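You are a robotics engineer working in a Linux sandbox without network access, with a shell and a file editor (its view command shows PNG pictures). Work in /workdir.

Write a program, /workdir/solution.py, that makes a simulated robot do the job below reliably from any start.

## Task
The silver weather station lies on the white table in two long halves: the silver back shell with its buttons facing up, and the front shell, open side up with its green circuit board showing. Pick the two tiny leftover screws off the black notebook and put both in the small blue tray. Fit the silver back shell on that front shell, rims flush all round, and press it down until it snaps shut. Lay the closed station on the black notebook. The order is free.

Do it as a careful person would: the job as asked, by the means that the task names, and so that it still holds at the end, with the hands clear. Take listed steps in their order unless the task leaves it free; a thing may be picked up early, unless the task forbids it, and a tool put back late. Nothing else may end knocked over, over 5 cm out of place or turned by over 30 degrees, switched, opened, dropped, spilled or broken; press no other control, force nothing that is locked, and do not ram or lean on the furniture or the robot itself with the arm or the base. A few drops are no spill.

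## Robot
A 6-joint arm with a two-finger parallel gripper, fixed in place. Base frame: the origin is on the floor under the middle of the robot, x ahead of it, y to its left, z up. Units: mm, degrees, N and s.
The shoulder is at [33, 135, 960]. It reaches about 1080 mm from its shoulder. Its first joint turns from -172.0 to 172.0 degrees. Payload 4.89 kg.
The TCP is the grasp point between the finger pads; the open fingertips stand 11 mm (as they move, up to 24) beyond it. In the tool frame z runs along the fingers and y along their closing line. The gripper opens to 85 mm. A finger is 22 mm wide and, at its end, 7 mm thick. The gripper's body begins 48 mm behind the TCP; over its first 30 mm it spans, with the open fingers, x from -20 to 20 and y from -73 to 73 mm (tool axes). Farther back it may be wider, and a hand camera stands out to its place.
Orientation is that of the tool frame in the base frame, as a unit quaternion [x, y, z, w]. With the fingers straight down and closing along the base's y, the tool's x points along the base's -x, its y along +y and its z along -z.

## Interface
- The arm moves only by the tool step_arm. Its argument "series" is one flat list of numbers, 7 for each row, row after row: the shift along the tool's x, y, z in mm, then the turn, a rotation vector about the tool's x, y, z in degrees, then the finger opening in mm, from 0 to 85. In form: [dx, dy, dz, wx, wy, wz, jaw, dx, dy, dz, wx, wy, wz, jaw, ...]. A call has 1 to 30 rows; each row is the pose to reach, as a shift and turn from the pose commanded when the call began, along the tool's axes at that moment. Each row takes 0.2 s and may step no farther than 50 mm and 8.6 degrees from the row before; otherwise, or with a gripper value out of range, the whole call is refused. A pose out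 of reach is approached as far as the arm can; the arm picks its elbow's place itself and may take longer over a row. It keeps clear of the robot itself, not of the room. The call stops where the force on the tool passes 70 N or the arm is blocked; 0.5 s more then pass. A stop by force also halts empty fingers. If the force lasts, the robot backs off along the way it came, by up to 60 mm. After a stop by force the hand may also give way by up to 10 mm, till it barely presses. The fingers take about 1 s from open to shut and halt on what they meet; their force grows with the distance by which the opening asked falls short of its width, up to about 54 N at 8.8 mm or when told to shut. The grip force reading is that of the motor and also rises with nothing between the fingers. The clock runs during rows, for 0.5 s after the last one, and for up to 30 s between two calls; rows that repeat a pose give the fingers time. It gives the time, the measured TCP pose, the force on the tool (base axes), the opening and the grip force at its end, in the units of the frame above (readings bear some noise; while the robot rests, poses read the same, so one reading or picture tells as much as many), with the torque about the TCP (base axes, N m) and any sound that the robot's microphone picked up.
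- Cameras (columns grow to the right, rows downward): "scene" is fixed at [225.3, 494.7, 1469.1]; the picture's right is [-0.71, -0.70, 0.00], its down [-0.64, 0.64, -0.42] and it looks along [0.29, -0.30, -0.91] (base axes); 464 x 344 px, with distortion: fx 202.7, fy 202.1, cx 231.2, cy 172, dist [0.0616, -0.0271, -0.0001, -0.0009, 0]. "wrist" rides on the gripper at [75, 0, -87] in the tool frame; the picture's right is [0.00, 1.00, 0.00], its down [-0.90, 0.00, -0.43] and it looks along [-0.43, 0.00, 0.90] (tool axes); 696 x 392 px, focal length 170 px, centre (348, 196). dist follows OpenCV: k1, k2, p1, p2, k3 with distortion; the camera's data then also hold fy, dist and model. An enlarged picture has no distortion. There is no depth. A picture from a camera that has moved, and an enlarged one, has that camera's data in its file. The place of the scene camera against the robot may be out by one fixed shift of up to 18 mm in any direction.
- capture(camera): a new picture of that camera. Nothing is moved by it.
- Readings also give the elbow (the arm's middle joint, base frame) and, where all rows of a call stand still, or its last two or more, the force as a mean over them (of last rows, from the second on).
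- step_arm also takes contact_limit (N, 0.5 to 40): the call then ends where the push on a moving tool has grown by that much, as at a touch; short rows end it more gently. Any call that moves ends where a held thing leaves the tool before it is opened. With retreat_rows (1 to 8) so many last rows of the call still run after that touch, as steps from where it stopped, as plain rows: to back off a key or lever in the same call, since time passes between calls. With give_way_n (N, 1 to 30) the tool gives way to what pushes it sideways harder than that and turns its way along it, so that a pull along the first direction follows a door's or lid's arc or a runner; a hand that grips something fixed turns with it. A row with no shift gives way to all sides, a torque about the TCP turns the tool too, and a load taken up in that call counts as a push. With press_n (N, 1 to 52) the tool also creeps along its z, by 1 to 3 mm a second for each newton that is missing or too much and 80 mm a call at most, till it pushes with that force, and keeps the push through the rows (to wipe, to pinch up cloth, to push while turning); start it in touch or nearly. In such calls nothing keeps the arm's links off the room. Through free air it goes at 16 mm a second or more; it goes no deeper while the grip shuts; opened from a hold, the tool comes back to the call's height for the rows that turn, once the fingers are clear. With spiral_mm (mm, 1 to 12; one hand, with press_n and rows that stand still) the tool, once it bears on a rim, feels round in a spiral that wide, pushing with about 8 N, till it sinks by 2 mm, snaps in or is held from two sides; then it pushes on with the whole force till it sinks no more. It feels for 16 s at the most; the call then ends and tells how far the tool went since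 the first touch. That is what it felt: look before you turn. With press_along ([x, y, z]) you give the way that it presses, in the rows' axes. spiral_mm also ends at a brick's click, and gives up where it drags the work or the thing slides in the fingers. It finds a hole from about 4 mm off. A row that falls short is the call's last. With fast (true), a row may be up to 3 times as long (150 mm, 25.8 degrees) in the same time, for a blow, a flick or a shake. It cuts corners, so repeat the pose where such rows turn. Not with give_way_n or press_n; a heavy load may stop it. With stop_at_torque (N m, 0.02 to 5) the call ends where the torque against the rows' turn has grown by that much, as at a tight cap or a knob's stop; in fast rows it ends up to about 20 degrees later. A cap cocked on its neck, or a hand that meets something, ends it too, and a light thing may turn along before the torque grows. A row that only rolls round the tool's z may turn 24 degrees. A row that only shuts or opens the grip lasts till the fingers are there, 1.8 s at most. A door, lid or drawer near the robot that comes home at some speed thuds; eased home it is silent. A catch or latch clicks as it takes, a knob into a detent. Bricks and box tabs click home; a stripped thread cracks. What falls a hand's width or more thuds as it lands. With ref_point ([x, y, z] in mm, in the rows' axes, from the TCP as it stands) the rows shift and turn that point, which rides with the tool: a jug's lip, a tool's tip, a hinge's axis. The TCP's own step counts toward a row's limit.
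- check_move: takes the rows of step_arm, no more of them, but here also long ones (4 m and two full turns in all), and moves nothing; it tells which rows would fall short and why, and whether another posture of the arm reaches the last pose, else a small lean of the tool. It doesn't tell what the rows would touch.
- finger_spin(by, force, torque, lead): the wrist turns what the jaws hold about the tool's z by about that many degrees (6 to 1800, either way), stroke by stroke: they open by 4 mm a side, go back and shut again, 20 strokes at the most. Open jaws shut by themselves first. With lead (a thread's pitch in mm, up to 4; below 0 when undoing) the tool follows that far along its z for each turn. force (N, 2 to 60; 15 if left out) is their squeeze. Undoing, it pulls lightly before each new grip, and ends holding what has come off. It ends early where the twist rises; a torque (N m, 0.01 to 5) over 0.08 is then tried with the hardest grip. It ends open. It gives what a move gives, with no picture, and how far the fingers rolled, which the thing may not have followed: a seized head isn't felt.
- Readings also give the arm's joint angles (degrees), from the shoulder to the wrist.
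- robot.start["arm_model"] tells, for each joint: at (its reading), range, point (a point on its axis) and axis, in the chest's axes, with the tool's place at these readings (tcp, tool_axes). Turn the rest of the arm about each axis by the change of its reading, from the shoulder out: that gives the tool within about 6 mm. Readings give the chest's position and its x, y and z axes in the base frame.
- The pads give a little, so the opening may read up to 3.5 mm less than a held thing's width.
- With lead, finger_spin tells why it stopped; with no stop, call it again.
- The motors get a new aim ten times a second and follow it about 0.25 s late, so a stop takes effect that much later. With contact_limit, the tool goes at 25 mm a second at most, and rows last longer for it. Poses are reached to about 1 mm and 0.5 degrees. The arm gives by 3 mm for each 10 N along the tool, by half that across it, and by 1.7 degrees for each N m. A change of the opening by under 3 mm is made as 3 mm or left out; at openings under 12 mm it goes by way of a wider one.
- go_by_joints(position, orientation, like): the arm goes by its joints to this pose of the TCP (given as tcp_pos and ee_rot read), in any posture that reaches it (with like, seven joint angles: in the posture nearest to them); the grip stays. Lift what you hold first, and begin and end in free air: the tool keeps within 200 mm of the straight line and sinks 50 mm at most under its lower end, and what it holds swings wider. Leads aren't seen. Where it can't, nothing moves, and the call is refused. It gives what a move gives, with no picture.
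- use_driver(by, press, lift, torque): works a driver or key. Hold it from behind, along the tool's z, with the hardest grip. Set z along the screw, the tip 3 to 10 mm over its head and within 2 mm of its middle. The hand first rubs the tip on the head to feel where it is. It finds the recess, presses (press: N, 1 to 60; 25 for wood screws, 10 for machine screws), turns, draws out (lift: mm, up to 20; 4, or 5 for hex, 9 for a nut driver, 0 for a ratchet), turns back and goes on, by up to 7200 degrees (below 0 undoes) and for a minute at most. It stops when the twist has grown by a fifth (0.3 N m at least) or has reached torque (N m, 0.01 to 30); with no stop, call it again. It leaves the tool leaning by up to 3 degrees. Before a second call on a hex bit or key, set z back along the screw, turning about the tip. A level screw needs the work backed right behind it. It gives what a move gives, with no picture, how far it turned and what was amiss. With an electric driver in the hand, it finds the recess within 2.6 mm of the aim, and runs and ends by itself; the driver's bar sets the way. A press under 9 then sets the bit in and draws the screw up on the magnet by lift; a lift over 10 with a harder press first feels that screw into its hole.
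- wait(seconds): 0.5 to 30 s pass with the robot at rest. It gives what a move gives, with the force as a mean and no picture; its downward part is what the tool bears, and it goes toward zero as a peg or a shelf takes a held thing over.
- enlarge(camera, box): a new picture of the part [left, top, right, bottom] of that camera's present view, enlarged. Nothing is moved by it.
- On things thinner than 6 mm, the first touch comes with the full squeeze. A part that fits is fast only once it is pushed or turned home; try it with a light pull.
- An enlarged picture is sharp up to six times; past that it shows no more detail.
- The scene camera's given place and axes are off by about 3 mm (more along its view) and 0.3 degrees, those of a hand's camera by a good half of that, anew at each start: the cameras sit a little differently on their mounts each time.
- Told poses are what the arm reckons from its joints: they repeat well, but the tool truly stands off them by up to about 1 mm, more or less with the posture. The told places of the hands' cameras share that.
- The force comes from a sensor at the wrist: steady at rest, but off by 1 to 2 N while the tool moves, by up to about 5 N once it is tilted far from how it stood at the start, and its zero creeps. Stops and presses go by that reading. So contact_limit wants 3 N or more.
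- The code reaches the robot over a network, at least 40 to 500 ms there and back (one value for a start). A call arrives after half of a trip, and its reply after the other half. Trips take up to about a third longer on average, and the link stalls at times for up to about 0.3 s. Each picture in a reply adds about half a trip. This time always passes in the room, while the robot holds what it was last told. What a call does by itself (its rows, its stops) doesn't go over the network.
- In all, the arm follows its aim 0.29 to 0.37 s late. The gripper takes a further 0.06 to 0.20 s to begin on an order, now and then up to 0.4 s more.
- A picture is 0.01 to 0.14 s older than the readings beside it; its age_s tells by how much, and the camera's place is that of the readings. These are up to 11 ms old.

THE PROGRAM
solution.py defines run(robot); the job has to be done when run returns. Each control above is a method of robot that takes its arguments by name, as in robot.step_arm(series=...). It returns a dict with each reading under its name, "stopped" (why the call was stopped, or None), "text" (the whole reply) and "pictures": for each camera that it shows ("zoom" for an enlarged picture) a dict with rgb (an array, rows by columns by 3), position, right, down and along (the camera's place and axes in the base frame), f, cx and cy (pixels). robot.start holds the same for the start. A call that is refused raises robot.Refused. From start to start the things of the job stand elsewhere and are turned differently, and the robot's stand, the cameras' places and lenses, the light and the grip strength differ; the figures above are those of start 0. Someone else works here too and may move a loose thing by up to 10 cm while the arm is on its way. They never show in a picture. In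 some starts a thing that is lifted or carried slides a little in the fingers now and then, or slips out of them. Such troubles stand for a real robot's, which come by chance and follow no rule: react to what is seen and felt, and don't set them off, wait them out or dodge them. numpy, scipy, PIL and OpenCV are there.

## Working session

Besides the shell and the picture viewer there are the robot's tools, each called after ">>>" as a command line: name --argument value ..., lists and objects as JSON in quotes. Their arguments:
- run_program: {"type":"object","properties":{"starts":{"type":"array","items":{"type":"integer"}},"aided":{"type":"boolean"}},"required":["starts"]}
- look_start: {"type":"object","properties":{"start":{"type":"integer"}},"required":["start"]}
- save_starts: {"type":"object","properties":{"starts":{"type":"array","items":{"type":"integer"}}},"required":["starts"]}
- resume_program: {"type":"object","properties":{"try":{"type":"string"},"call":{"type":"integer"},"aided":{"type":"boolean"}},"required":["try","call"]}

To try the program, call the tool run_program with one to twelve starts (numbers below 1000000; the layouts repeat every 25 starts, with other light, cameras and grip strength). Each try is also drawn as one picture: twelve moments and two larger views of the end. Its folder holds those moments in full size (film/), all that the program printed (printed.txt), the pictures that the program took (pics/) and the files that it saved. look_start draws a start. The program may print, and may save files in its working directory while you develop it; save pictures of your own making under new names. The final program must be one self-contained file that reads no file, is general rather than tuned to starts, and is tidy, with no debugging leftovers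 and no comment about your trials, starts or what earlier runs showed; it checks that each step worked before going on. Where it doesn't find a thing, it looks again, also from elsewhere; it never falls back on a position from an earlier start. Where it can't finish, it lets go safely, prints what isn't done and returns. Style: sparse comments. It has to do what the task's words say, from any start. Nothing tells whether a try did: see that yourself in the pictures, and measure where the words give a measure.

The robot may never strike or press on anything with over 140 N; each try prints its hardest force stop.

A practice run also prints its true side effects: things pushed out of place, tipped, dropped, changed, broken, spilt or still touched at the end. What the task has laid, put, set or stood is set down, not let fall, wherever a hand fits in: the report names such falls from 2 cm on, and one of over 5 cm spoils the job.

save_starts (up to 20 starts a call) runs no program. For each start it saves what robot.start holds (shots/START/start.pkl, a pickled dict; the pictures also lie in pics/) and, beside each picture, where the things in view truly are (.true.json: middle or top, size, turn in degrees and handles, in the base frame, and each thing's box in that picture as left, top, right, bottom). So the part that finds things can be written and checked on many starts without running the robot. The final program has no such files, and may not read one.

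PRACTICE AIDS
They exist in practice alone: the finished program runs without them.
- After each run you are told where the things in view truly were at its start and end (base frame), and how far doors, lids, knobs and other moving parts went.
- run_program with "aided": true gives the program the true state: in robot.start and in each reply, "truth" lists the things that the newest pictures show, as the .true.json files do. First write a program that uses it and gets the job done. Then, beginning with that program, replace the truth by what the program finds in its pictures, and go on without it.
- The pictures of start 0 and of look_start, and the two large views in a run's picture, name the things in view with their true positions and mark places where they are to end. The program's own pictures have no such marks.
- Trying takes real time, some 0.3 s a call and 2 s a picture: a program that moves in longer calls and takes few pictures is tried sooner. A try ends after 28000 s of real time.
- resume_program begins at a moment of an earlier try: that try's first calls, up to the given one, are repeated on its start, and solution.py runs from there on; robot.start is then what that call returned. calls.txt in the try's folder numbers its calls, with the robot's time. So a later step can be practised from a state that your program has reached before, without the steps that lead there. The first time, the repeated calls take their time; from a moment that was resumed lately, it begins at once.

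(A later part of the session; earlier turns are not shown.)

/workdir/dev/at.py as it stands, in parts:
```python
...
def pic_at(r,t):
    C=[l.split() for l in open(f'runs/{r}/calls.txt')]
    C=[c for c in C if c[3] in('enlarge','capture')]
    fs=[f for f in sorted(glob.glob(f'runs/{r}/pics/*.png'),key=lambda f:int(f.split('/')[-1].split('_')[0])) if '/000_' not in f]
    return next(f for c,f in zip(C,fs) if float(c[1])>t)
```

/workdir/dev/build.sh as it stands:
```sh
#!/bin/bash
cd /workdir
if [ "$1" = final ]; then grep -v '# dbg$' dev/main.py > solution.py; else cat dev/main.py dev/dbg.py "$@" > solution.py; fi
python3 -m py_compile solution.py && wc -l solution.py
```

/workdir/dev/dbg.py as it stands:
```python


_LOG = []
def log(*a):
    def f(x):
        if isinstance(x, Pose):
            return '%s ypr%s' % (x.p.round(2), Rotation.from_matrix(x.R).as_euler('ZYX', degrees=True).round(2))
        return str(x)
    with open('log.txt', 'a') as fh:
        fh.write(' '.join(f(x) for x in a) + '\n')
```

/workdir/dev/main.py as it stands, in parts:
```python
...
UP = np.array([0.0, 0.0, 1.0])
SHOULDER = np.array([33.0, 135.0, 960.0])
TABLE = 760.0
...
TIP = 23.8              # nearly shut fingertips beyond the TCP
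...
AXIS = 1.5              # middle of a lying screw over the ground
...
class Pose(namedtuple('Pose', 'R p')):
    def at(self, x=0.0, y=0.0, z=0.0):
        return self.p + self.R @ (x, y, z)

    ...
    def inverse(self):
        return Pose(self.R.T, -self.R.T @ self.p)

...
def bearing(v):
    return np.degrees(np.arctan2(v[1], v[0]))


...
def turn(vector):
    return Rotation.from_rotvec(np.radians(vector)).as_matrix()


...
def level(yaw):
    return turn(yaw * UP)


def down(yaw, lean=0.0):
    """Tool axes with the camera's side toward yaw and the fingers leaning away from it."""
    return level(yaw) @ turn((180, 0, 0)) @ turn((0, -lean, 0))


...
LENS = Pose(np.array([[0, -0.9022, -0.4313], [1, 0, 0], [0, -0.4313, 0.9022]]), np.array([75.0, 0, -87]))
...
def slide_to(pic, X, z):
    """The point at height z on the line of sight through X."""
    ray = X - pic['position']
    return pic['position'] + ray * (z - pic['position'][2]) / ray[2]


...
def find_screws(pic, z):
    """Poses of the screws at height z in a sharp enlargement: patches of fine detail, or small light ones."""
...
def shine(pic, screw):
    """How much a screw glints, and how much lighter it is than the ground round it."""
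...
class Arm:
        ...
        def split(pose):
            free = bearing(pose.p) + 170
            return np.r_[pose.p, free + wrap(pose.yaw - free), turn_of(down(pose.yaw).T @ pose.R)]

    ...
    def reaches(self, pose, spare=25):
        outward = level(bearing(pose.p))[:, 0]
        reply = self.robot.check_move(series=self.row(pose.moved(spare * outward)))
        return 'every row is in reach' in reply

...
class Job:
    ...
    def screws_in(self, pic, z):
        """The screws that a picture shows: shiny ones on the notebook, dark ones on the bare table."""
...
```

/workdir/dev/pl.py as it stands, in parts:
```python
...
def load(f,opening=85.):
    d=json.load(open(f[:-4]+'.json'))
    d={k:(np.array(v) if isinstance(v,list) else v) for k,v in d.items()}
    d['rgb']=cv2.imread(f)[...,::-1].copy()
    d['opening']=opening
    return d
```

```bash
cd /workdir && for s in 9 18; do echo == $s; grep -n -vE '^     >|spot|fit |held|misfit' runs/040_start$s/log.txt | cut -c1-150 | sed -n 1,75p; done; cat dev/at.py dev/show.py
```

```text
== 9
1:STEP close_station
2:find front
28:SLIP close_station [606.5, 614.6, 808.5] None
31:STEP close_station
70:STEP clear_screws
71:find tray
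77:   islands []
78:find notebook
83:   blob 9.5 x 4.4 area 29
84:   blob 9.5 x 4.4 area 29
85:   blob 9.5 x 4.5 area 29
86:   blob 9.5 x 4.5 area 29
87:   blob 9.2 x 4.4 area 27
88:   blob 8.9 x 3.8 area 18
89:   blob 9.1 x 3.4 area 18
90:   blob 8.9 x 3.4 area 20
91:   blob 9.0 x 4.2 area 22
92:   blob 8.6 x 4.3 area 21
93:   blob 8.8 x 4.8 area 26
94:   blob 6.3 x 4.6 area 19
95:   blob 9.2 x 4.4 area 27
96:   blob 8.6 x 5.6 area 25
97:   blob 8.9 x 3.8 area 18
98:   blob 9.1 x 3.3 area 18
99:   blob 8.6 x 4.2 area 21
100:   blob 8.8 x 4.0 area 25
101:   blob 6.4 x 5.2 area 21
102:   blob 6.3 x 4.7 area 20
103:   blob 6.2 x 4.4 area 18
104:   blob 8.5 x 5.6 area 26
105:   blob 6.7 x 6.1 area 26
106:   blob 6.4 x 6.1 area 24
107:   blob 6.5 x 6.0 area 23
108:   blob 7.4 x 5.9 area 26
109:   blob 6.4 x 5.2 area 21
110:   pinch 0 0 0
113:   blob 9.6 x 4.3 area 32
114:   blob 9.6 x 4.3 area 32
115:   screw [793.66 346.87 774.5 ] ypr[-119.39    0.      0.  ]
116:   pinch 0 0 0
125:SLIP clear_screws [818.5, 588.1, 811.1] None
128:STEP clear_screws
129:find tray
134:   islands []
135:find notebook
140:   blob 9.3 x 4.5 area 27
141:   blob 9.1 x 3.4 area 18
142:   blob 8.9 x 3.3 area 19
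143:   blob 8.9 x 4.1 area 23
144:   blob 8.8 x 4.8 area 27
145:   blob 8.6 x 4.3 area 21
146:   blob 8.6 x 3.7 area 18
147:   blob 6.8 x 4.6 area 20
148:   blob 9.3 x 4.5 area 27
149:   blob 8.7 x 5.4 area 26
150:   blob 9.1 x 3.2 area 17
151:   blob 8.8 x 4.2 area 25
152:   blob 8.6 x 4.1 area 21
153:   blob 8.6 x 3.6 area 18
154:   blob 6.8 x 4.2 area 19
155:   blob 6.3 x 5.2 area 21
156:   blob 5.9 x 4.6 area 19
157:   blob 8.7 x 6.1 area 27
158:   blob 8.8 x 6.5 area 28
159:   blob 8.2 x 5.8 area 26
160:   blob 6.7 x 5.6 area 23
161:   blob 7.1 x 5.9 area 25
162:   blob 6.3 x 5.8 area 24
163:   pinch 0 0 0
166:   blob 9.8 x 4.3 area 31
167:   blob 9.8 x 4.3 area 31
168:   screw [701.73 353.84 774.5 ] ypr[-119.72    0.      0.  ]
169:   pinch 0 0 0
177:MISS
178:   pinch 0 0 0
== 18
1:STEP close_station
2:find front
55:STEP clear_screws
56:find tray
62:   islands []
63:find notebook
68:   blob 9.7 x 4.3 area 30
69:   blob 9.7 x 4.3 area 30
70:   blob 9.6 x 4.3 area 29
71:   blob 9.6 x 4.3 area 29
72:   blob 9.4 x 4.3 area 27
73:   blob 9.0 x 3.5 area 18
74:   blob 8.8 x 4.0 area 19
75:   blob 9.2 x 4.0 area 20
76:   blob 9.4 x 4.6 area 23
77:   blob 9.4 x 6.1 area 27
78:   blob 9.3 x 6.0 area 30
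79:   blob 8.9 x 3.3 area 18
80:   blob 6.6 x 4.0 area 17
81:   blob 6.4 x 4.5 area 18
82:   blob 9.4 x 4.3 area 27
83:   blob 9.3 x 3.4 area 22
84:   blob 9.3 x 4.0 area 25
85:   blob 6.5 x 4.7 area 20
86:   blob 6.6 x 3.7 area 16
87:   blob 6.4 x 4.2 area 17
88:   blob 5.7 x 5.6 area 19
89:   blob 5.5 x 4.2 area 18
90:   blob 13.6 x 3.9 area 40
91:   blob 13.6 x 3.9 area 40
92:   blob 6.8 x 6.0 area 24
93:   blob 6.4 x 6.0 area 22
94:   blob 5.7 x 4.6 area 20
95:   blob 5.9 x 5.7 area 21
96:   blob 5.5 x 5.4 area 20
97:   blob 5.8 x 5.4 area 20
98:   pinch 0 0 0
101:   blob 9.9 x 4.3 area 32
102:   blob 9.9 x 4.3 area 32
103:   screw [830.64 311.04 774.5 ] ypr[-120.42    0.      0.  ]
104:   pinch 0 0 0
113:SLIP clear_screws [868.0, 460.4, 810.2] None
116:STEP clear_screws
117:find tray
122:   islands []
123:find notebook
128:   blob 9.5 x 4.2 area 28
129:   blob 9.0 x 3.6 area 18
130:   blob 9.0 x 3.5 area 19
131:   blob 9.2 x 3.8 area 20
132:   blob 9.2 x 4.4 area 22
133:   blob 9.1 x 5.1 area 24
134:   blob 9.0 x 5.6 area 27
135:   blob 6.6 x 4.2 area 17
136:   blob 6.2 x 4.6 area 18
137:   blob 5.8 x 5.2 area 20
138:   blob 9.5 x 4.2 area 28
139:   blob 9.1 x 3.3 area 21
140:   blob 9.0 x 3.8 area 24
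141:   blob 6.9 x 5.6 area 22
142:   blob 6.6 x 3.9 area 16
143:   blob 6.1 x 4.9 area 20
144:   blob 6.2 x 3.9 area 17
145:   blob 5.5 x 4.3 area 18
146:   blob 9.4 x 5.3 area 26
147:   blob 8.3 x 6.8 area 26
148:   blob 6.6 x 4.8 area 21
149:   blob 6.3 x 6.1 area 22
150:   blob 6.5 x 5.6 area 21
151:   blob 6.0 x 6.2 area 22
152:   pinch 0 0 0
155:   blob 8.4 x 3.5 area 15
156:   blob 9.9 x 4.5 area 31
157:   blob 9.9 x 4.5 area 31
158:   screw [741.6  318.66 774.5 ] ypr[-121.12    0.      0.  ]
import glob
def pic_at(r,t):
    C=[l.split() for l in open(f'runs/{r}/calls.txt')]
    C=[c for c in C if c[3] in('enlarge','capture')]
    fs=[f for f in sorted(glob.glob(f'runs/{r}/pics/*.png'),key=lambda f:int(f.split('/')[-1].split('_')[0])) if '/000_' not in f]
    return next(f for c,f in zip(C,fs) if float(c[1])>t)
import cv2,numpy as np,glob,sys
d=sys.argv[1]; lo=int(sys.argv[2]) if len(sys.argv)>2 else 0; hi=int(sys.argv[3]) if len(sys.argv)>3 else 999
cols=int(sys.argv[4]) if len(sys.argv)>4 else 3
d=sorted(glob.glob(f'runs/{d}*'))[0]
fs=[f for f in sorted(glob.glob(d+'/pics/*.png')) if not f.split('/')[-1].startswith('000')]
print(len(fs)); fs=fs[lo:hi]
I=[]
w=1860//cols if cols>2 else 696; h=w*392//696
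for f in fs:
    im=cv2.resize(cv2.imread(f),(w,h),interpolation=cv2.INTER_AREA); cv2.putText(im,f.split('/')[-1][:-4],(5,20),0,0.6,(0,0,255),2); I.append(im)
while len(I)%cols: I.append(I[0]*0)
cv2.imwrite('pics/a.png',np.vstack([np.hstack(I[i:i+cols]) for i in range(0,len(I),cols)]))
```

```bash
cd /workdir && for s in 9 18; do echo == $s; grep -n -vE '^     >|spot|fit |held|misfit|blob' runs/040_start$s/log.txt | cut -c1-150 | sed -n 12,60p; done; ls runs/040_start9/pics/*.png | wc -l;  ls runs/040_start18/pics/*.png | wc -l
```

```text
== 9
125:SLIP clear_screws [818.5, 588.1, 811.1] None
128:STEP clear_screws
129:find tray
134:   islands []
135:find notebook
163:   pinch 0 0 0
168:   screw [701.73 353.84 774.5 ] ypr[-119.72    0.      0.  ]
169:   pinch 0 0 0
177:MISS
178:   pinch 0 0 0
182:   screw [702.53 354.94 774.5 ] ypr[-119.97    0.      0.  ]
183:   pinch 0 0 0
198:find tray
203:   islands [(7, -28, -29)]
204:find notebook
241:stray search [825. 639. 762.]
249:stray search [706. 547. 762.]
251:stray search [823. 397. 762.]
253:stray search [588. 455. 762.]
262:stray search [704. 305. 762.]
269:STEP clear_screws
270:find tray
275:   islands [(7, -29, -29)]
276:find notebook
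313:stray search [825. 639. 762.]
322:stray search [706. 547. 762.]
324:stray search [823. 397. 762.]
326:stray search [588. 455. 762.]
334:stray search [704. 305. 762.]
342:STEP clear_screws
343:find tray
348:   islands [(6, -29, -29)]
349:find notebook
386:stray search [825. 639. 762.]
394:stray search [706. 547. 762.]
396:stray search [823. 397. 762.]
398:stray search [588. 455. 762.]
407:stray search [704. 305. 762.]
416:STEP lay_station
417:find notebook
450:SLIP lay_station [671.0, 446.3, 806.4] None
455:STEP lay_station
467:   under [4.07 4.35 4.   4.2  5.23 5.31]
477:STEP clear_screws
478:find tray
483:   islands [(8, -28, -29)]
484:stray search [825. 639. 762.]
492:stray search [706. 547. 762.]
494:stray search [823. 397. 762.]
== 18
117:find tray
122:   islands []
123:find notebook
152:   pinch 0 0 0
158:   screw [741.6  318.66 774.5 ] ypr[-121.12    0.      0.  ]
159:   pinch 0 0 0
174:find tray
179:   islands [(14, -3, 7)]
180:find notebook
219:stray search [769. 497. 762.]
221:stray search [872. 337. 762.]
226:stray search [643. 415. 762.]
240:stray search [746. 256. 762.]
251:STEP clear_screws
252:find tray
257:   islands [(13, -3, 7)]
258:find notebook
300:stray search [769. 497. 762.]
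302:stray search [872. 337. 762.]
307:stray search [643. 415. 762.]
320:stray search [746. 256. 762.]
329:STEP clear_screws
330:find tray
335:   islands [(14, -2, 8)]
336:find notebook
377:stray search [769. 497. 762.]
379:stray search [872. 337. 762.]
384:stray search [643. 415. 762.]
397:stray search [746. 256. 762.]
407:STEP lay_station
408:find notebook
442:SLIP lay_station [692.4, 428.9, 808.7] None
447:STEP lay_station
459:   under [4.01 4.19 3.94 4.06 5.11 5.17]
469:STEP clear_screws
470:find tray
475:   islands [(14, -2, 8)]
476:stray search [769. 497. 762.]
478:stray search [872. 337. 762.]
490:stray search [643. 415. 762.]
501:stray search [746. 256. 762.]
518:STEP clear_screws
519:find tray
524:   islands [(14, -3, 8)]
525:stray search [769. 497. 762.]
527:stray search [872. 337. 762.]
540:stray search [643. 415. 762.]
545:stray search [746. 256. 762.]
302
263
```

```bash
cd /workdir && sed -n 236,268p runs/040_start9/log.txt | cut -c1-140; python3 - <<'E'
import sys; sys.path.insert(0,'dev')
from at import pic_at
import re
for r in ('040_start9','040_start18'):
    L=open(f'runs/{r}/log.txt').read().split('\n')
    i=next(k for k,l in enumerate(L) if l.startswith('stray'))
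    t=float(L[i+1].split()[1]); print(r,t,pic_at(r,t-0.2))
E
```

```text
   blob 6.0 x 5.5 area 22
   blob 6.0 x 5.9 area 22
   blob 6.2 x 5.6 area 22
   blob 7.7 x 5.1 area 23
   blob 5.4 x 4.8 area 15
stray search [825. 639. 762.]
     > 228.5 [809.2, 626.4, 876.5] [0.6, 0.3, -0.7] 85.3 0.0 {}   
   blob 9.8 x 3.4 area 22
   blob 10.1 x 4.9 area 23
   blob 10.2 x 4.5 area 30
   blob 10.2 x 4.4 area 29
   blob 10.1 x 5.0 area 31
   blob 10.1 x 5.0 area 30
stray search [706. 547. 762.]
     > 232.7 [738.4, 571.3, 871.4] [0.9, -0.5, -1.8] 85.3 0.0 {}   
stray search [823. 397. 762.]
     > 236.6 [841.3, 405.5, 877.0] [-0.3, 0.3, -0.8] 85.3 0.0 {}   
stray search [588. 455. 762.]
     > 240.8 [619.9, 479.4, 871.5] [0.4, -0.2, -1.4] 85.3 0.1 {}   
   blob 8.4 x 5.0 area 34
   blob 9.6 x 5.5 area 38
   blob 9.3 x 5.7 area 41
   blob 8.8 x 5.2 area 27
   blob 10.3 x 4.7 area 31
   blob 5.5 x 4.4 area 17
   blob 5.6 x 4.6 area 19
stray search [704. 305. 762.]
     > 244.6 [741.7, 320.9, 871.6] [0.0, -0.1, -0.6] 85.3 0.0 {}   
   blob 7.0 x 4.7 area 23
   blob 5.7 x 4.4 area 18
   blob 5.5 x 4.5 area 18
   blob 5.3 x 4.2 area 16
     > 247.0 [741.7, 321.0, 871.6] [0.1, -0.1, -0.3] 85.3 0.0 {}   
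040_start9 228.5 runs/040_start9/pics/241_zoom.png
040_start18 215.3 runs/040_start18/pics/216_zoom.png
```

```bash
cd /workdir && python3 - <<'E'
import glob,cv2,numpy as np
def m(r,lo,hi,out):
    fs=[f for f in sorted(glob.glob(f'runs/{r}/pics/*.png'),key=lambda f:int(f.split('/')[-1].split('_')[0])) if lo<=int(f.split('/')[-1].split('_')[0])<=hi]
    I=[]
    for f in fs:
        im=cv2.resize(cv2.imread(f),(620,349),interpolation=cv2.INTER_AREA); cv2.putText(im,f.split('/')[-1][:-4],(5,20),0,0.6,(0,0,255),2); I.append(im)
    while len(I)%3: I.append(I[0]*0)
    cv2.imwrite(out,np.vstack([np.hstack(I[i:i+3]) for i in range(0,len(I),3)])); print(len(fs))
m('040_start9',241,246,'pics/a.png')
m('040_start18',158,176,'pics/b.png')
E
```

```text
6
1
```

View /workdir/pics/a.png

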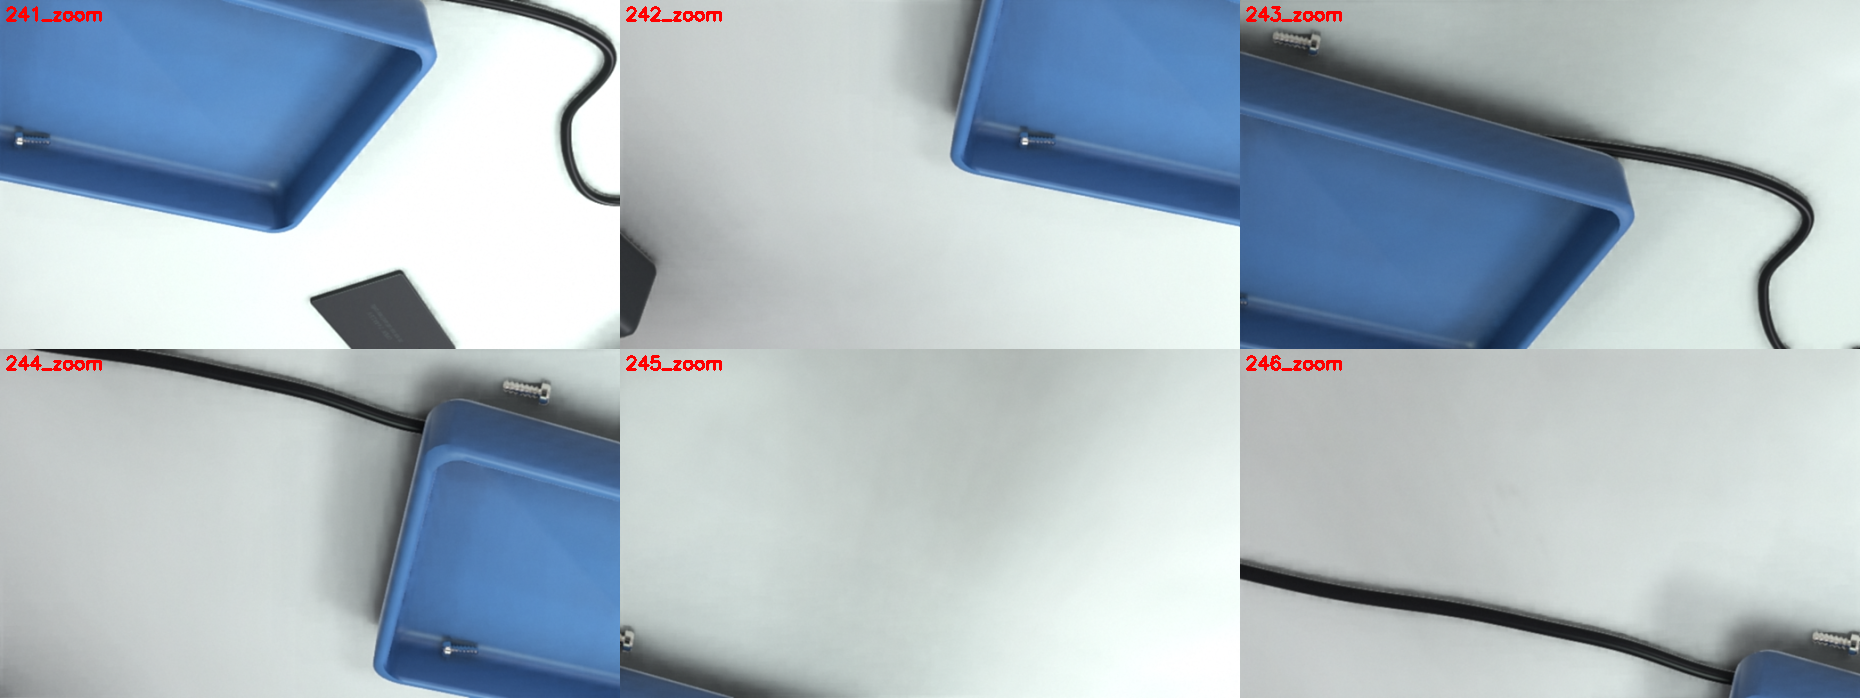

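View /workdir/pics/b.png

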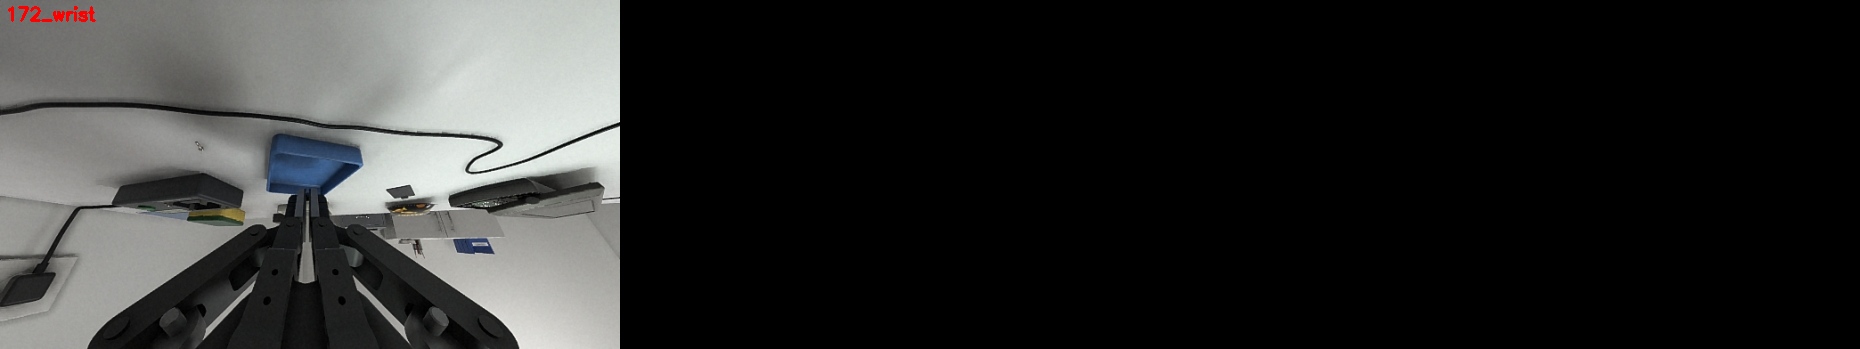

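```bash
cd /workdir && python3 - <<'E'
import glob,re,os
n=0;rows=[]
for d in sorted(glob.glob('runs/0*')):
    p=d+'/log.txt'
    if not os.path.exists(p): continue
    t=open(p).read()
    if 'SLIP' in t or 'TRIAL' in t: continue
    if 'STEP lay_station' not in t: continue
    n+=1
    L=t.split('\n'); step=''
    for i,l in enumerate(L):
        if l.startswith('STEP'): step=l.split()[1]
        if 'left the tool' in l and not any('MISS' in x for x in L[i:i+3]):
            rows.append((d,step,l[:70], 'stray' in t))
print(n)
for r in rows: print(r)
E
grep -l "Not done" runs/*/printed.txt
```

```text
34
('runs/013_start1', 'clear_screws', '     > 130.7 [631.8, 282.7, 799.5] [-0.6, -0.4, 1.5] 0.0 42.8 {} stopp', False)
('runs/018_start3', 'clear_screws', '     > 136.5 [652.4, 564.5, 819.2] [0.2, -0.3, 0.6] 2.0 0.1 {} stopped', False)
('runs/023_start15', 'clear_screws', '     > 167.1 [730.8, 542.8, 822.4] [-0.3, 0.2, -0.2] 2.0 0.1 {} stoppe', True)
('runs/023_start16', 'clear_screws', '     > 176.2 [672.4, 246.9, 796.5] [-0.2, -0.7, -0.2] 3.2 14.3 {} stop', False)
('runs/023_start17', 'clear_screws', '     > 113.2 [800.1, 391.1, 809.2] [0.6, -0.1, 0.2] 1.9 0.0 {} stopped', True)
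('runs/031_start22', 'clear_screws', '     > 183.5 [702.7, 351.5, 809.0] [-1.3, -0.3, -1.0] 0.0 45.2 {} stop', False)
('runs/031_start24', 'clear_screws', '     > 146.3 [601.3, 705.3, 808.8] [-0.2, -0.8, -0.2] 0.0 44.8 {} stop', False)
('runs/033_start20', 'clear_screws', '     > 440.3 [637.9, 786.3, 812.4] [-1.0, 2.0, 0.6] 0.0 42.1 {} stoppe', True)
('runs/033_start206', 'clear_screws', '     > 352.6 [494.9, 748.6, 796.1] [0.1, 0.4, -0.2] 0.0 47.6 {} stoppe', True)
('runs/033_start206', 'clear_screws', '     > 409.5 [504.8, 776.2, 784.3] [-0.1, -0.7, 1.5] 5.9 0.1 {} stoppe', True)
('runs/039_start7', 'clear_screws', '     > 165.2 [702.9, 561.7, 810.4] [-0.2, -0.1, 0.1] 0.0 43.0 {} stopp', True)
runs/018_start0/printed.txt
runs/018_start2/printed.txt
runs/018_start3/printed.txt
runs/018_start4/printed.txt
runs/018_start5/printed.txt
runs/022_start9/printed.txt
runs/023_start15/printed.txt
runs/023_start17/printed.txt
runs/031_start20/printed.txt
```

```bash
cd /workdir && ls dev; for f in dev/z2.py dev/z3.py; do echo "--- $f"; cat $f; done; cat dev/pl.py; python3 - <<'E'
import json,glob,numpy as np,re
out={}
for f in glob.glob('shots/*/pics/*.true.json'):
    s=int(f.split('/')[1])%25
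    j=json.load(open(f))
    things=j if isinstance(j,list) else j.get('things',j)
    for t in (things if isinstance(things,list) else []):
        if 'tray' in t.get('name',''):
            out[s]=t.get('middle')
for s in sorted(out): print(s,out[s],round(np.hypot(out[s][0]-33,out[s][1]-135)))
E
```

```text
at.py
ba.py
base.py
build.sh
dbg.py
det.py
ex1.py
ex2.py
ex3.py
ex4.py
ex5.py
ex6.py
ex7.py
ex8.py
ex9.py
find.py
fs.py
h.py
hovers.pkl
hts.py
lamp.py
lamp2.py
m1.py
m2.py
main.py
main_v1.py
main_v2.py
main_v3.py
main_v3pre.py
ortho0.py
pick.py
pin.py
pl.py
pol.py
pose.py
show.py
st.py
sum.sh
t1.py
t10.py
t11.py
t12.py
t2.py
t3.py
t4.py
t5.py
t6.py
t7.py
t8.py
t9.py
tr.py
tr2.py
trays.pkl
trials.py
v12.py
v13.py
v14.py
x1.py
x2.py
x3.py
x4.py
y1.py
y2.py
y3.py
y4.py
y5.py
y6.py
y7.py
z1.py
z2.py
z3.py
z4.py
z5.py
--- dev/z2.py

def run(robot):
    """Repeated pinches of a screw on the notebook, in several ways."""
    rng = np.random.default_rng(int(robot.start['tcp_pos'][0]))
    job = Job(robot); arm = job.arm
    global PINCHES
    base = list(PINCHES)
    variants = ['base', 'pre2', 'pre5', 'mid3', 'jaw2', 'long6', 'long0']
    screw = None
    def st(): return '(z%.1f F%.1f o%.1f g%.0f)' % (arm.pose.p[2], arm.reading['contact_force'][2], arm.opening, arm.reading['finger_force'])
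    for n in range(42):
        v = variants[n % len(variants)]
        PINCHES = [(90, 0, 0)] if v.startswith('long') else base[:1]
        try:
            sighting = screw and job.hover(screw)
            if not sighting:
                sighting = next(filter(None, map(job.hover, job.on_notebook(2))), None)
            if not sighting:
                log('TRIAL none left'); break
            screw, pinch = sighting
            if screw.p[2] < TABLE + COVER:
                screw = None; log('TRIAL off the book'); continue
            arm.grip(18 if v.startswith('long') else 14, hold=2)
            arm.follow(arm.way(pinch.moved(3 * UP), 5) + [pinch.moved(3 * UP)] * 2, contact_limit=8)
            arm.touch(8, force=3)
            s = st()
            if v == 'pre2': arm.follow(arm.way(arm.aim.moved(-2 * UP), 2))
            if v == 'pre5': arm.follow(arm.way(arm.aim.moved(-5 * UP), 2))
            if v.startswith('long'):
                arm.grip(6 if v == 'long6' else 0, hold=4)
            else:
                arm.grip(5.5); s += st()
                if v == 'mid3': arm.follow(arm.way(arm.aim.moved(-3.5 * UP), 2))
                arm.grip(2 if v == 'jaw2' else 0, hold=4)
            s += st()
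            arm.follow(arm.way(pinch.moved(7 * UP), 3)); s += st()
            if arm.holding:
                book = job.seen['notebook']
                to = book.at(*rng.uniform(-25, 25, 2))
                goal = Pose(down(bearing(to) + 180 + rng.uniform(-60, 60)), np.r_[to[:2], pinch.p[2] + 7])
                arm.follow(arm.way(goal, 10) + [goal] * 3)
            ok = arm.holding
            log('TRIAL', v, s, st(), 'held %.1f' % (arm.opening + 10 if ok else 0))
            if ok:
                arm.touch(12, force=3, step=1.5)
                arm.move(arm.aim.moved(1.0 * UP), hold=0)
                arm.grip(16)
                screw = Pose(level(screw.yaw + arm.aim.yaw - pinch.yaw), np.r_[arm.aim.p[:2], screw.p[2]])
            arm.rise(pinch.p[2] + 33)
        except (Trouble, robot.Refused) as why:
            log('TRIAL trouble', why); job.let_go(); screw = None
    job.let_go()
--- dev/z3.py

def run(robot):
    """Repeated pinches of a screw on the notebook, in several ways."""
    rng = np.random.default_rng(int(robot.start['tcp_pos'][0]))
    job = Job(robot); arm = job.arm
    global PINCHES
    PINCHES = PINCHES[:1]
    variants = {'p5_55_0': (5, (5.5, 0)), 'p7_55_0': (7.5, (5.5, 0)), 'p5_55_if': (5, (5.5, 2.0)), 'p5_4_0': (5, (4.0, 0)), 'p5_7_0': (5, (7, 0))}
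    names = list(variants)
    screw = None; pending = None
    def st(): return '(z%.1f F%.1f o%.1f g%.1f)' % (arm.pose.p[2], arm.reading['contact_force'][2], arm.opening, arm.reading['finger_force'])
    def held(): return 2.3 < arm.opening < 4.3 and arm.reading['finger_force'] > 0.6
    for n in range(40):
        v = names[n % len(names)]
        pre, jaws = variants[v]
        try:
            sighting = screw and job.hover(screw)
            if pending: log('ARRIVED', pending, sighting and round(apart(sighting[0].p, screw.p), 1))
            pending = None
            if not sighting or sighting[0].p[2] < TABLE + COVER:
                sighting = next(filter(None, map(job.hover, job.on_notebook(2))), None)
            if not sighting:
                log('TRIAL none left'); break
            screw, pinch = sighting
            arm.grip(14, hold=2)
            arm.follow(arm.way(pinch.moved(3 * UP), 5) + [pinch.moved(3 * UP)] * 2, contact_limit=8)
            arm.touch(8, force=3)
            s = st()
            arm.follow(arm.way(arm.aim.moved(-pre * UP), 2.5))
            for j in jaws:
                if v.endswith('if') and held(): break
                arm.grip(j, hold=3 if j > 3 else 4); s += st()
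            arm.follow(arm.way(pinch.moved(7 * UP), 3)); s += st()
            if held():
                book = job.seen['notebook']
                for k in range(3):
                    to = book.at(*rng.uniform(-1, 1, 2) * (60 if k < 2 else 25))
                    goal = Pose(down(bearing(to) + 180 + rng.uniform(-50, 50)), np.r_[to[:2], pinch.p[2] + (12 if k < 2 else 7)])
                    if arm.follow(arm.way(goal, 18) + [goal] * 3): break
            ok = held()
            log('TRIAL', v, s, st(), 'held %.1f' % (arm.opening + 10 if ok else 0))
            if ok:
                arm.touch(14, force=3, step=1.5)
                arm.move(arm.aim.moved(1.0 * UP), hold=0)
                pending = v
                screw = Pose(level(screw.yaw + arm.aim.yaw - pinch.yaw), np.r_[arm.aim.p[:2], screw.p[2]])
            arm.grip(14)
            arm.rise(pinch.p[2] + 33)
        except (Trouble, robot.Refused) as why:
            log('TRIAL trouble', why); job.let_go(); screw = None
    job.let_go()
import json,numpy as np,cv2,sys
sys.path.insert(0,'/workdir/dev')
src=open('/workdir/dev/main.py').read()
exec(src)
def log(*a): pass
def load(f,opening=85.):
    d=json.load(open(f[:-4]+'.json'))
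    d={k:(np.array(v) if isinstance(v,list) else v) for k,v in d.items()}
    d['rgb']=cv2.imread(f)[...,::-1].copy()
    d['opening']=opening
    return dTraceback (most recent call last):
  File "<stdin>", line 10, in <module>
TypeError: 'NoneType' object is not subscriptable
```

```bash
cd /workdir && python3 - <<'E'
import json,glob,numpy as np,re,pickle
T=pickle.load(open('dev/trays.pkl','rb'))
print(type(T))
for s in sorted(T):
    v=T[s]
    print(s,v, round(np.hypot(v[0][0]-33,v[0][1]-135)) if hasattr(v[0],'__len__') else round(np.hypot(v[0]-33,v[1]-135)))
E
head -c 1500 shots/0/pics/000_scene.true.json 2>/dev/null; ls shots | head -40; cat dev/y7.py | head -60
```

```text
<class 'list'>
{"time_s": 0.0, "things": [{"name": "screw tray", "centre": [720.0, 652.0, 770.0], "size": [90.0, 70.0, 16.0], "yaw": -144.0, "tilt": 2, "foot_top_z": [760.0, 780.0], "box": [80, 180, 116, 203]}, {"name": "silver weather station", "centre": [566.0, 495.0, 767.0], "size": [235.0, 85.0, 14.0], "yaw": -45.0, "tilt": 0, "foot_top_z": [760.0, 774.0], "box": [149, 161, 178, 224]}, {"name": "notebook", "centre": [750.0, 283.0, 766.0], "size": [155.0, 210.0, 13.0], "yaw": 45.0, "tilt": 0, "foot_top_z": [760.0, 773.0], "box": [153, 106, 197, 149]}]}0
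1
10
11
12
13
14
15
16
17
18
19
2
20
21
22
23
24
3
4
5
6
7
8
9

def run(robot):
    arm = Arm(robot)
    for b in (-50, -20, 10, 38, 65, 95, 125):
        pose = Pose(down(b + 180, 30), np.array([33, 135, 0.]) + level(b) @ (530, 0, 1030))
        log('B', b, arm.reaches(pose))
        try:
            arm.move(pose, hold=3)
        except Trouble as why:
            log('TROUBLE', why)
        log(arm.reading['joint_angles'] if 'joint_angles' in arm.reading else list(arm.reading))
        arm.capture()Traceback (most recent call last):
  File "<stdin>", line 5, in <module>
TypeError: list indices must be integers or slices, not tuple
```

```bash
cd /workdir && python3 - <<'E'
import json,glob,numpy as np,re,pickle
T=pickle.load(open('dev/trays.pkl','rb'))
print(T[:3])
out={}
for f in glob.glob('shots/*/pics/*.true.json'):
    s=int(f.split('/')[1])%25
    for t in json.load(open(f))['things']:
        out.setdefault(s,{})[t['name']]=t
for s in sorted(out):
    o=out[s]; t=o.get('screw tray'); n=o.get('notebook')
    print(s, t and (t['centre'],t['yaw'],round(np.hypot(t['centre'][0]-33,t['centre'][1]-135))), n and n['centre'])
E
```

```text
[('runs/023_start10/pics/075_zoom.png', (array([[-0.0348995 , -0.99939083,  0.        ],
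       [ 0.99939083, -0.0348995 ,  0.        ],
       [ 0.        ,  0.        ,  1.        ]]), array([626.31257241, 722.14899689, 770.        ]))), ('runs/023_start10/pics/116_zoom.png', (array([[-0.0348995 , -0.99939083,  0.        ],
       [ 0.99939083, -0.0348995 ,  0.        ],
       [ 0.        ,  0.        ,  1.        ]]), array([625.3665529 , 721.41707353, 770.        ]))), ('runs/023_start10/pics/156_zoom.png', (array([[-0.0348995 , -0.99939083,  0.        ],
       [ 0.99939083, -0.0348995 ,  0.        ],
       [ 0.        ,  0.        ,  1.        ]]), array([624.64370508, 721.33168939, 770.        ])))]
0 ([720.0, 652.0, 770.0], -144.0, 860) [750.0, 283.0, 766.0]
1 ([540.0, 643.0, 768.0], 38.0, 718) [679.0, 283.0, 766.0]
2 ([828.0, 404.0, 769.0], 48.0, 839) [714.0, 318.0, 766.0]
3 ([569.0, 701.0, 768.0], -22.0, 780) [714.0, 318.0, 766.0]
4 ([618.0, 677.0, 768.0], -54.0, 797) [785.0, 319.0, 766.0]
5 ([601.0, 756.0, 768.0], -10.0, 842) [749.0, 354.0, 766.0]
6 ([555.0, 777.0, 768.0], 55.0, 827) [750.0, 354.0, 766.0]
7 ([709.0, 570.0, 768.0], -118.0, 804) [714.0, 318.0, 766.0]
8 ([813.0, 581.0, 768.0], 27.0, 899) [679.0, 283.0, 766.0]
9 ([827.0, 656.0, 770.0], -70.0, 950) [749.0, 354.0, 766.0]
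10 ([623.0, 720.0, 770.0], 91.0, 831) [714.0, 318.0, 766.0]
11 ([542.0, 757.0, 768.0], -40.0, 804) [750.0, 354.0, 766.0]
12 ([822.0, 599.0, 768.0], -122.0, 915) [679.0, 354.0, 766.0]
13 ([478.0, 685.0, 768.0], -38.0, 707) [679.0, 283.0, 766.0]
14 ([529.0, 721.0, 768.0], 134.0, 768) [714.0, 318.0, 766.0]
15 ([730.0, 553.0, 768.0], -86.0, 813) [714.0, 318.0, 766.0]
16 ([691.0, 549.0, 768.0], -126.0, 777) [714.0, 247.0, 766.0]
17 ([811.0, 433.0, 768.0], -147.0, 833) [750.0, 283.0, 766.0]
18 ([913.0, 588.0, 768.0], -164.0, 990) [785.0, 318.0, 766.0]
19 ([698.0, 576.0, 768.0], -38.0, 798) [679.0, 354.0, 766.0]
20 ([614.0, 732.0, 769.0], -147.0, 833) [714.0, 318.0, 766.0]
21 ([658.0, 577.0, 768.0], 171.0, 765) [714.0, 318.0, 766.0]
22 ([636.0, 791.0, 769.0], -137.0, 891) [749.0, 354.0, 766.0]
23 ([658.0, 576.0, 768.0], 40.0, 765) [714.0, 318.0, 766.0]
24 ([610.0, 706.0, 768.0], 9.0, 812) [785.0, 318.0, 766.0]
```

```bash
cd /workdir && grep -n "spot tray\|spot notebook" runs/040_start9/log.txt | sed -n 8,14p | cut -c1-150; grep -n "fit back" runs/040_start9/log.txt | sed -n 8,12p; cat > dev/t13.py <<'E'
from pl import *
job=Job.__new__(Job)
job.seen={'notebook':Pose(level(135),np.array([751,354,773.])),'tray':Pose(level(110),np.array([828,657,770.]))}
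for k in range(241,247):
    pic=load(f'runs/040_start9/pics/{k}_zoom.png')
    for s in find_screws(pic,TABLE+AXIS):
        print(k,s.p.round(1),np.round(shine(pic,s),2), job.seen['tray'].inverse().at(*s.p).round(1), job.seen['tray'].inverse().at(*slide_to(pic,s.p,770)).round(1))
    print(k,[s.p.round(1) for s in job.screws_in(pic,TABLE+AXIS)])
E
cd /workdir && PYTHONPATH=dev python3 dev/t13.py
```

```text
133:   spot tray [0.96, 0.82, 0.78, 0.68] [829.44 658.23 770.  ] ypr[110.   0.   0.]
137:   spot notebook [0.93, 0.65, 0.59, 0.53] [748.74 352.09 773.  ] ypr[135.   0.   0.]
139:   spot notebook [0.91, 0.66, 0.58, 0.53] [750.75 352.9  773.  ] ypr[135.   0.   0.]
193:   spot tray [0.89, 0.83, 0.77, 0.69] [824.91 658.46 770.  ] ypr[111.   0.   0.]
200:   spot tray [0.96, 0.83, 0.8, 0.69] [829.1  659.17 770.  ] ypr[110.   0.   0.]
202:   spot tray [0.95, 0.82, 0.78, 0.67] [830.04 659.51 770.  ] ypr[110.   0.   0.]
206:   spot notebook [0.94, 0.64, 0.6, 0.53] [752.16 352.93 773.  ] ypr[136.   0.   0.]
55:   fit back 6 6 0.35 [565.9  563.77 790.37] ypr[-4.474e+01  1.500e-01  3.000e-02]
60:   fit back 9 9 0.48 [565.67 564.08 790.47] ypr[-44.83   0.19   0.16]
68:   fit back 9 9 0.31 [565.87 564.58 789.25] ypr[-44.79   0.17   0.18]
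443:   fit back 9 9 0.28 [566.03 564.61 789.26] ypr[-44.81   0.18   0.13]
448:   fit back 5 5 0.33 [566.11 563.77 817.44] ypr[-44.79   0.24  -0.07]Traceback (most recent call last):
  File "/workdir/dev/t13.py", line 1, in <module>
    from pl import *
  File "/workdir/dev/pl.py", line 1, in <module>
    import json,numpy as np,cv2,sys
ModuleNotFoundError: No module named 'cv2'
```

```bash
cd /workdir && python3 dev/t13.py
```

```text
241 []
242 []
243 [801.6 616.9 761.5] [ 0.21 -0.13] [-28.7  38.5  -8.5] [-30.1  43.6   0. ]
243 [array([801.6, 616.9, 761.5])]
244 [868.5 646.2 761.5] [0.12 0.06] [-24.  -34.4  -8.5] [-25.8 -25.3   0. ]
244 [802.1 617.  761.5] [ 0.28 -0.11] [-28.7  38.   -8.5] [-30.2  43.1   0. ]
244 [array([802.1, 617. , 761.5])]
245 []
246 []
```

```bash
cd /workdir && cat > dev/y8.py <<'E'

def run(robot):
    job = Job(robot); arm = job.arm
    for swing in (0, 40):
      for lean in (0, 6, 13, 18, 24, 30, 36, 42):
        lo, hi = 700, 1200
        for _ in range(7):
            r = (lo + hi) / 2
            p = np.r_[(SHOULDER + level(28) @ (r, 0, 0))[:2], TABLE]
            R = down(bearing(p) + 180 + swing, lean)
            if arm.reaches(Pose(R, p - R @ (0, 0, TIP)), spare=6): lo = r
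            else: hi = r
        log('pinch', swing, lean, round(lo))
    for lean in (0, 20, 40):
        lo, hi = 700, 1300
        for _ in range(7):
            r = (lo + hi) / 2
            target = np.r_[(SHOULDER + level(28) @ (r, 0, 0))[:2], TABLE]
            R = down(bearing(target) + 180, lean)
            pose = Pose(R, target - 200 * (R @ turn((0, -10, 0)) @ UP) - R @ LENS.p)
            if arm.reaches(pose): lo = r
            else: hi = r
        log('view', lean, round(lo), pose.p.round())
E
dev/build.sh dev/y8.py
```

```text
989 solution.py
```

>>> run_program --starts '[18]' --aided true

```text
start 18: the program ran to its end; ended at 27 s after 133 calls; force stops 0; side effects: none; picture: runs/041_start18/film.png
truly, at the start (base frame, mm): screw tray middle [913.0, 588.0, 768.0], turned -164.0 degrees; silver weather station middle [601.0, 530.0, 767.0], turned -45.0 degrees; notebook middle [785.0, 318.0, 766.0], turned 45.0 degrees
truly, at the end (base frame, mm): screw tray middle [913.0, 588.0, 768.0], turned -164.0 degrees; silver weather station middle [601.0, 530.0, 767.0], turned -45.0 degrees; notebook middle [785.0, 318.0, 766.0], turned 45.0 degrees
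```

```bash
cd /workdir && cat runs/041*/log.txt
```

```text
pinch 0 0 872
pinch 0 6 899
pinch 0 13 930
pinch 0 18 950
pinch 0 24 973
pinch 0 30 993
pinch 0 36 1009
pinch 0 42 1024
pinch 40 0 872
pinch 40 6 895
pinch 40 13 919
pinch 40 18 934
pinch 40 24 954
pinch 40 30 970
pinch 40 36 981
pinch 40 42 993
view 0 798 [771. 533. 870.]
view 20 925 [854. 572. 877.]
view 40 1028 [912. 598. 870.]
```

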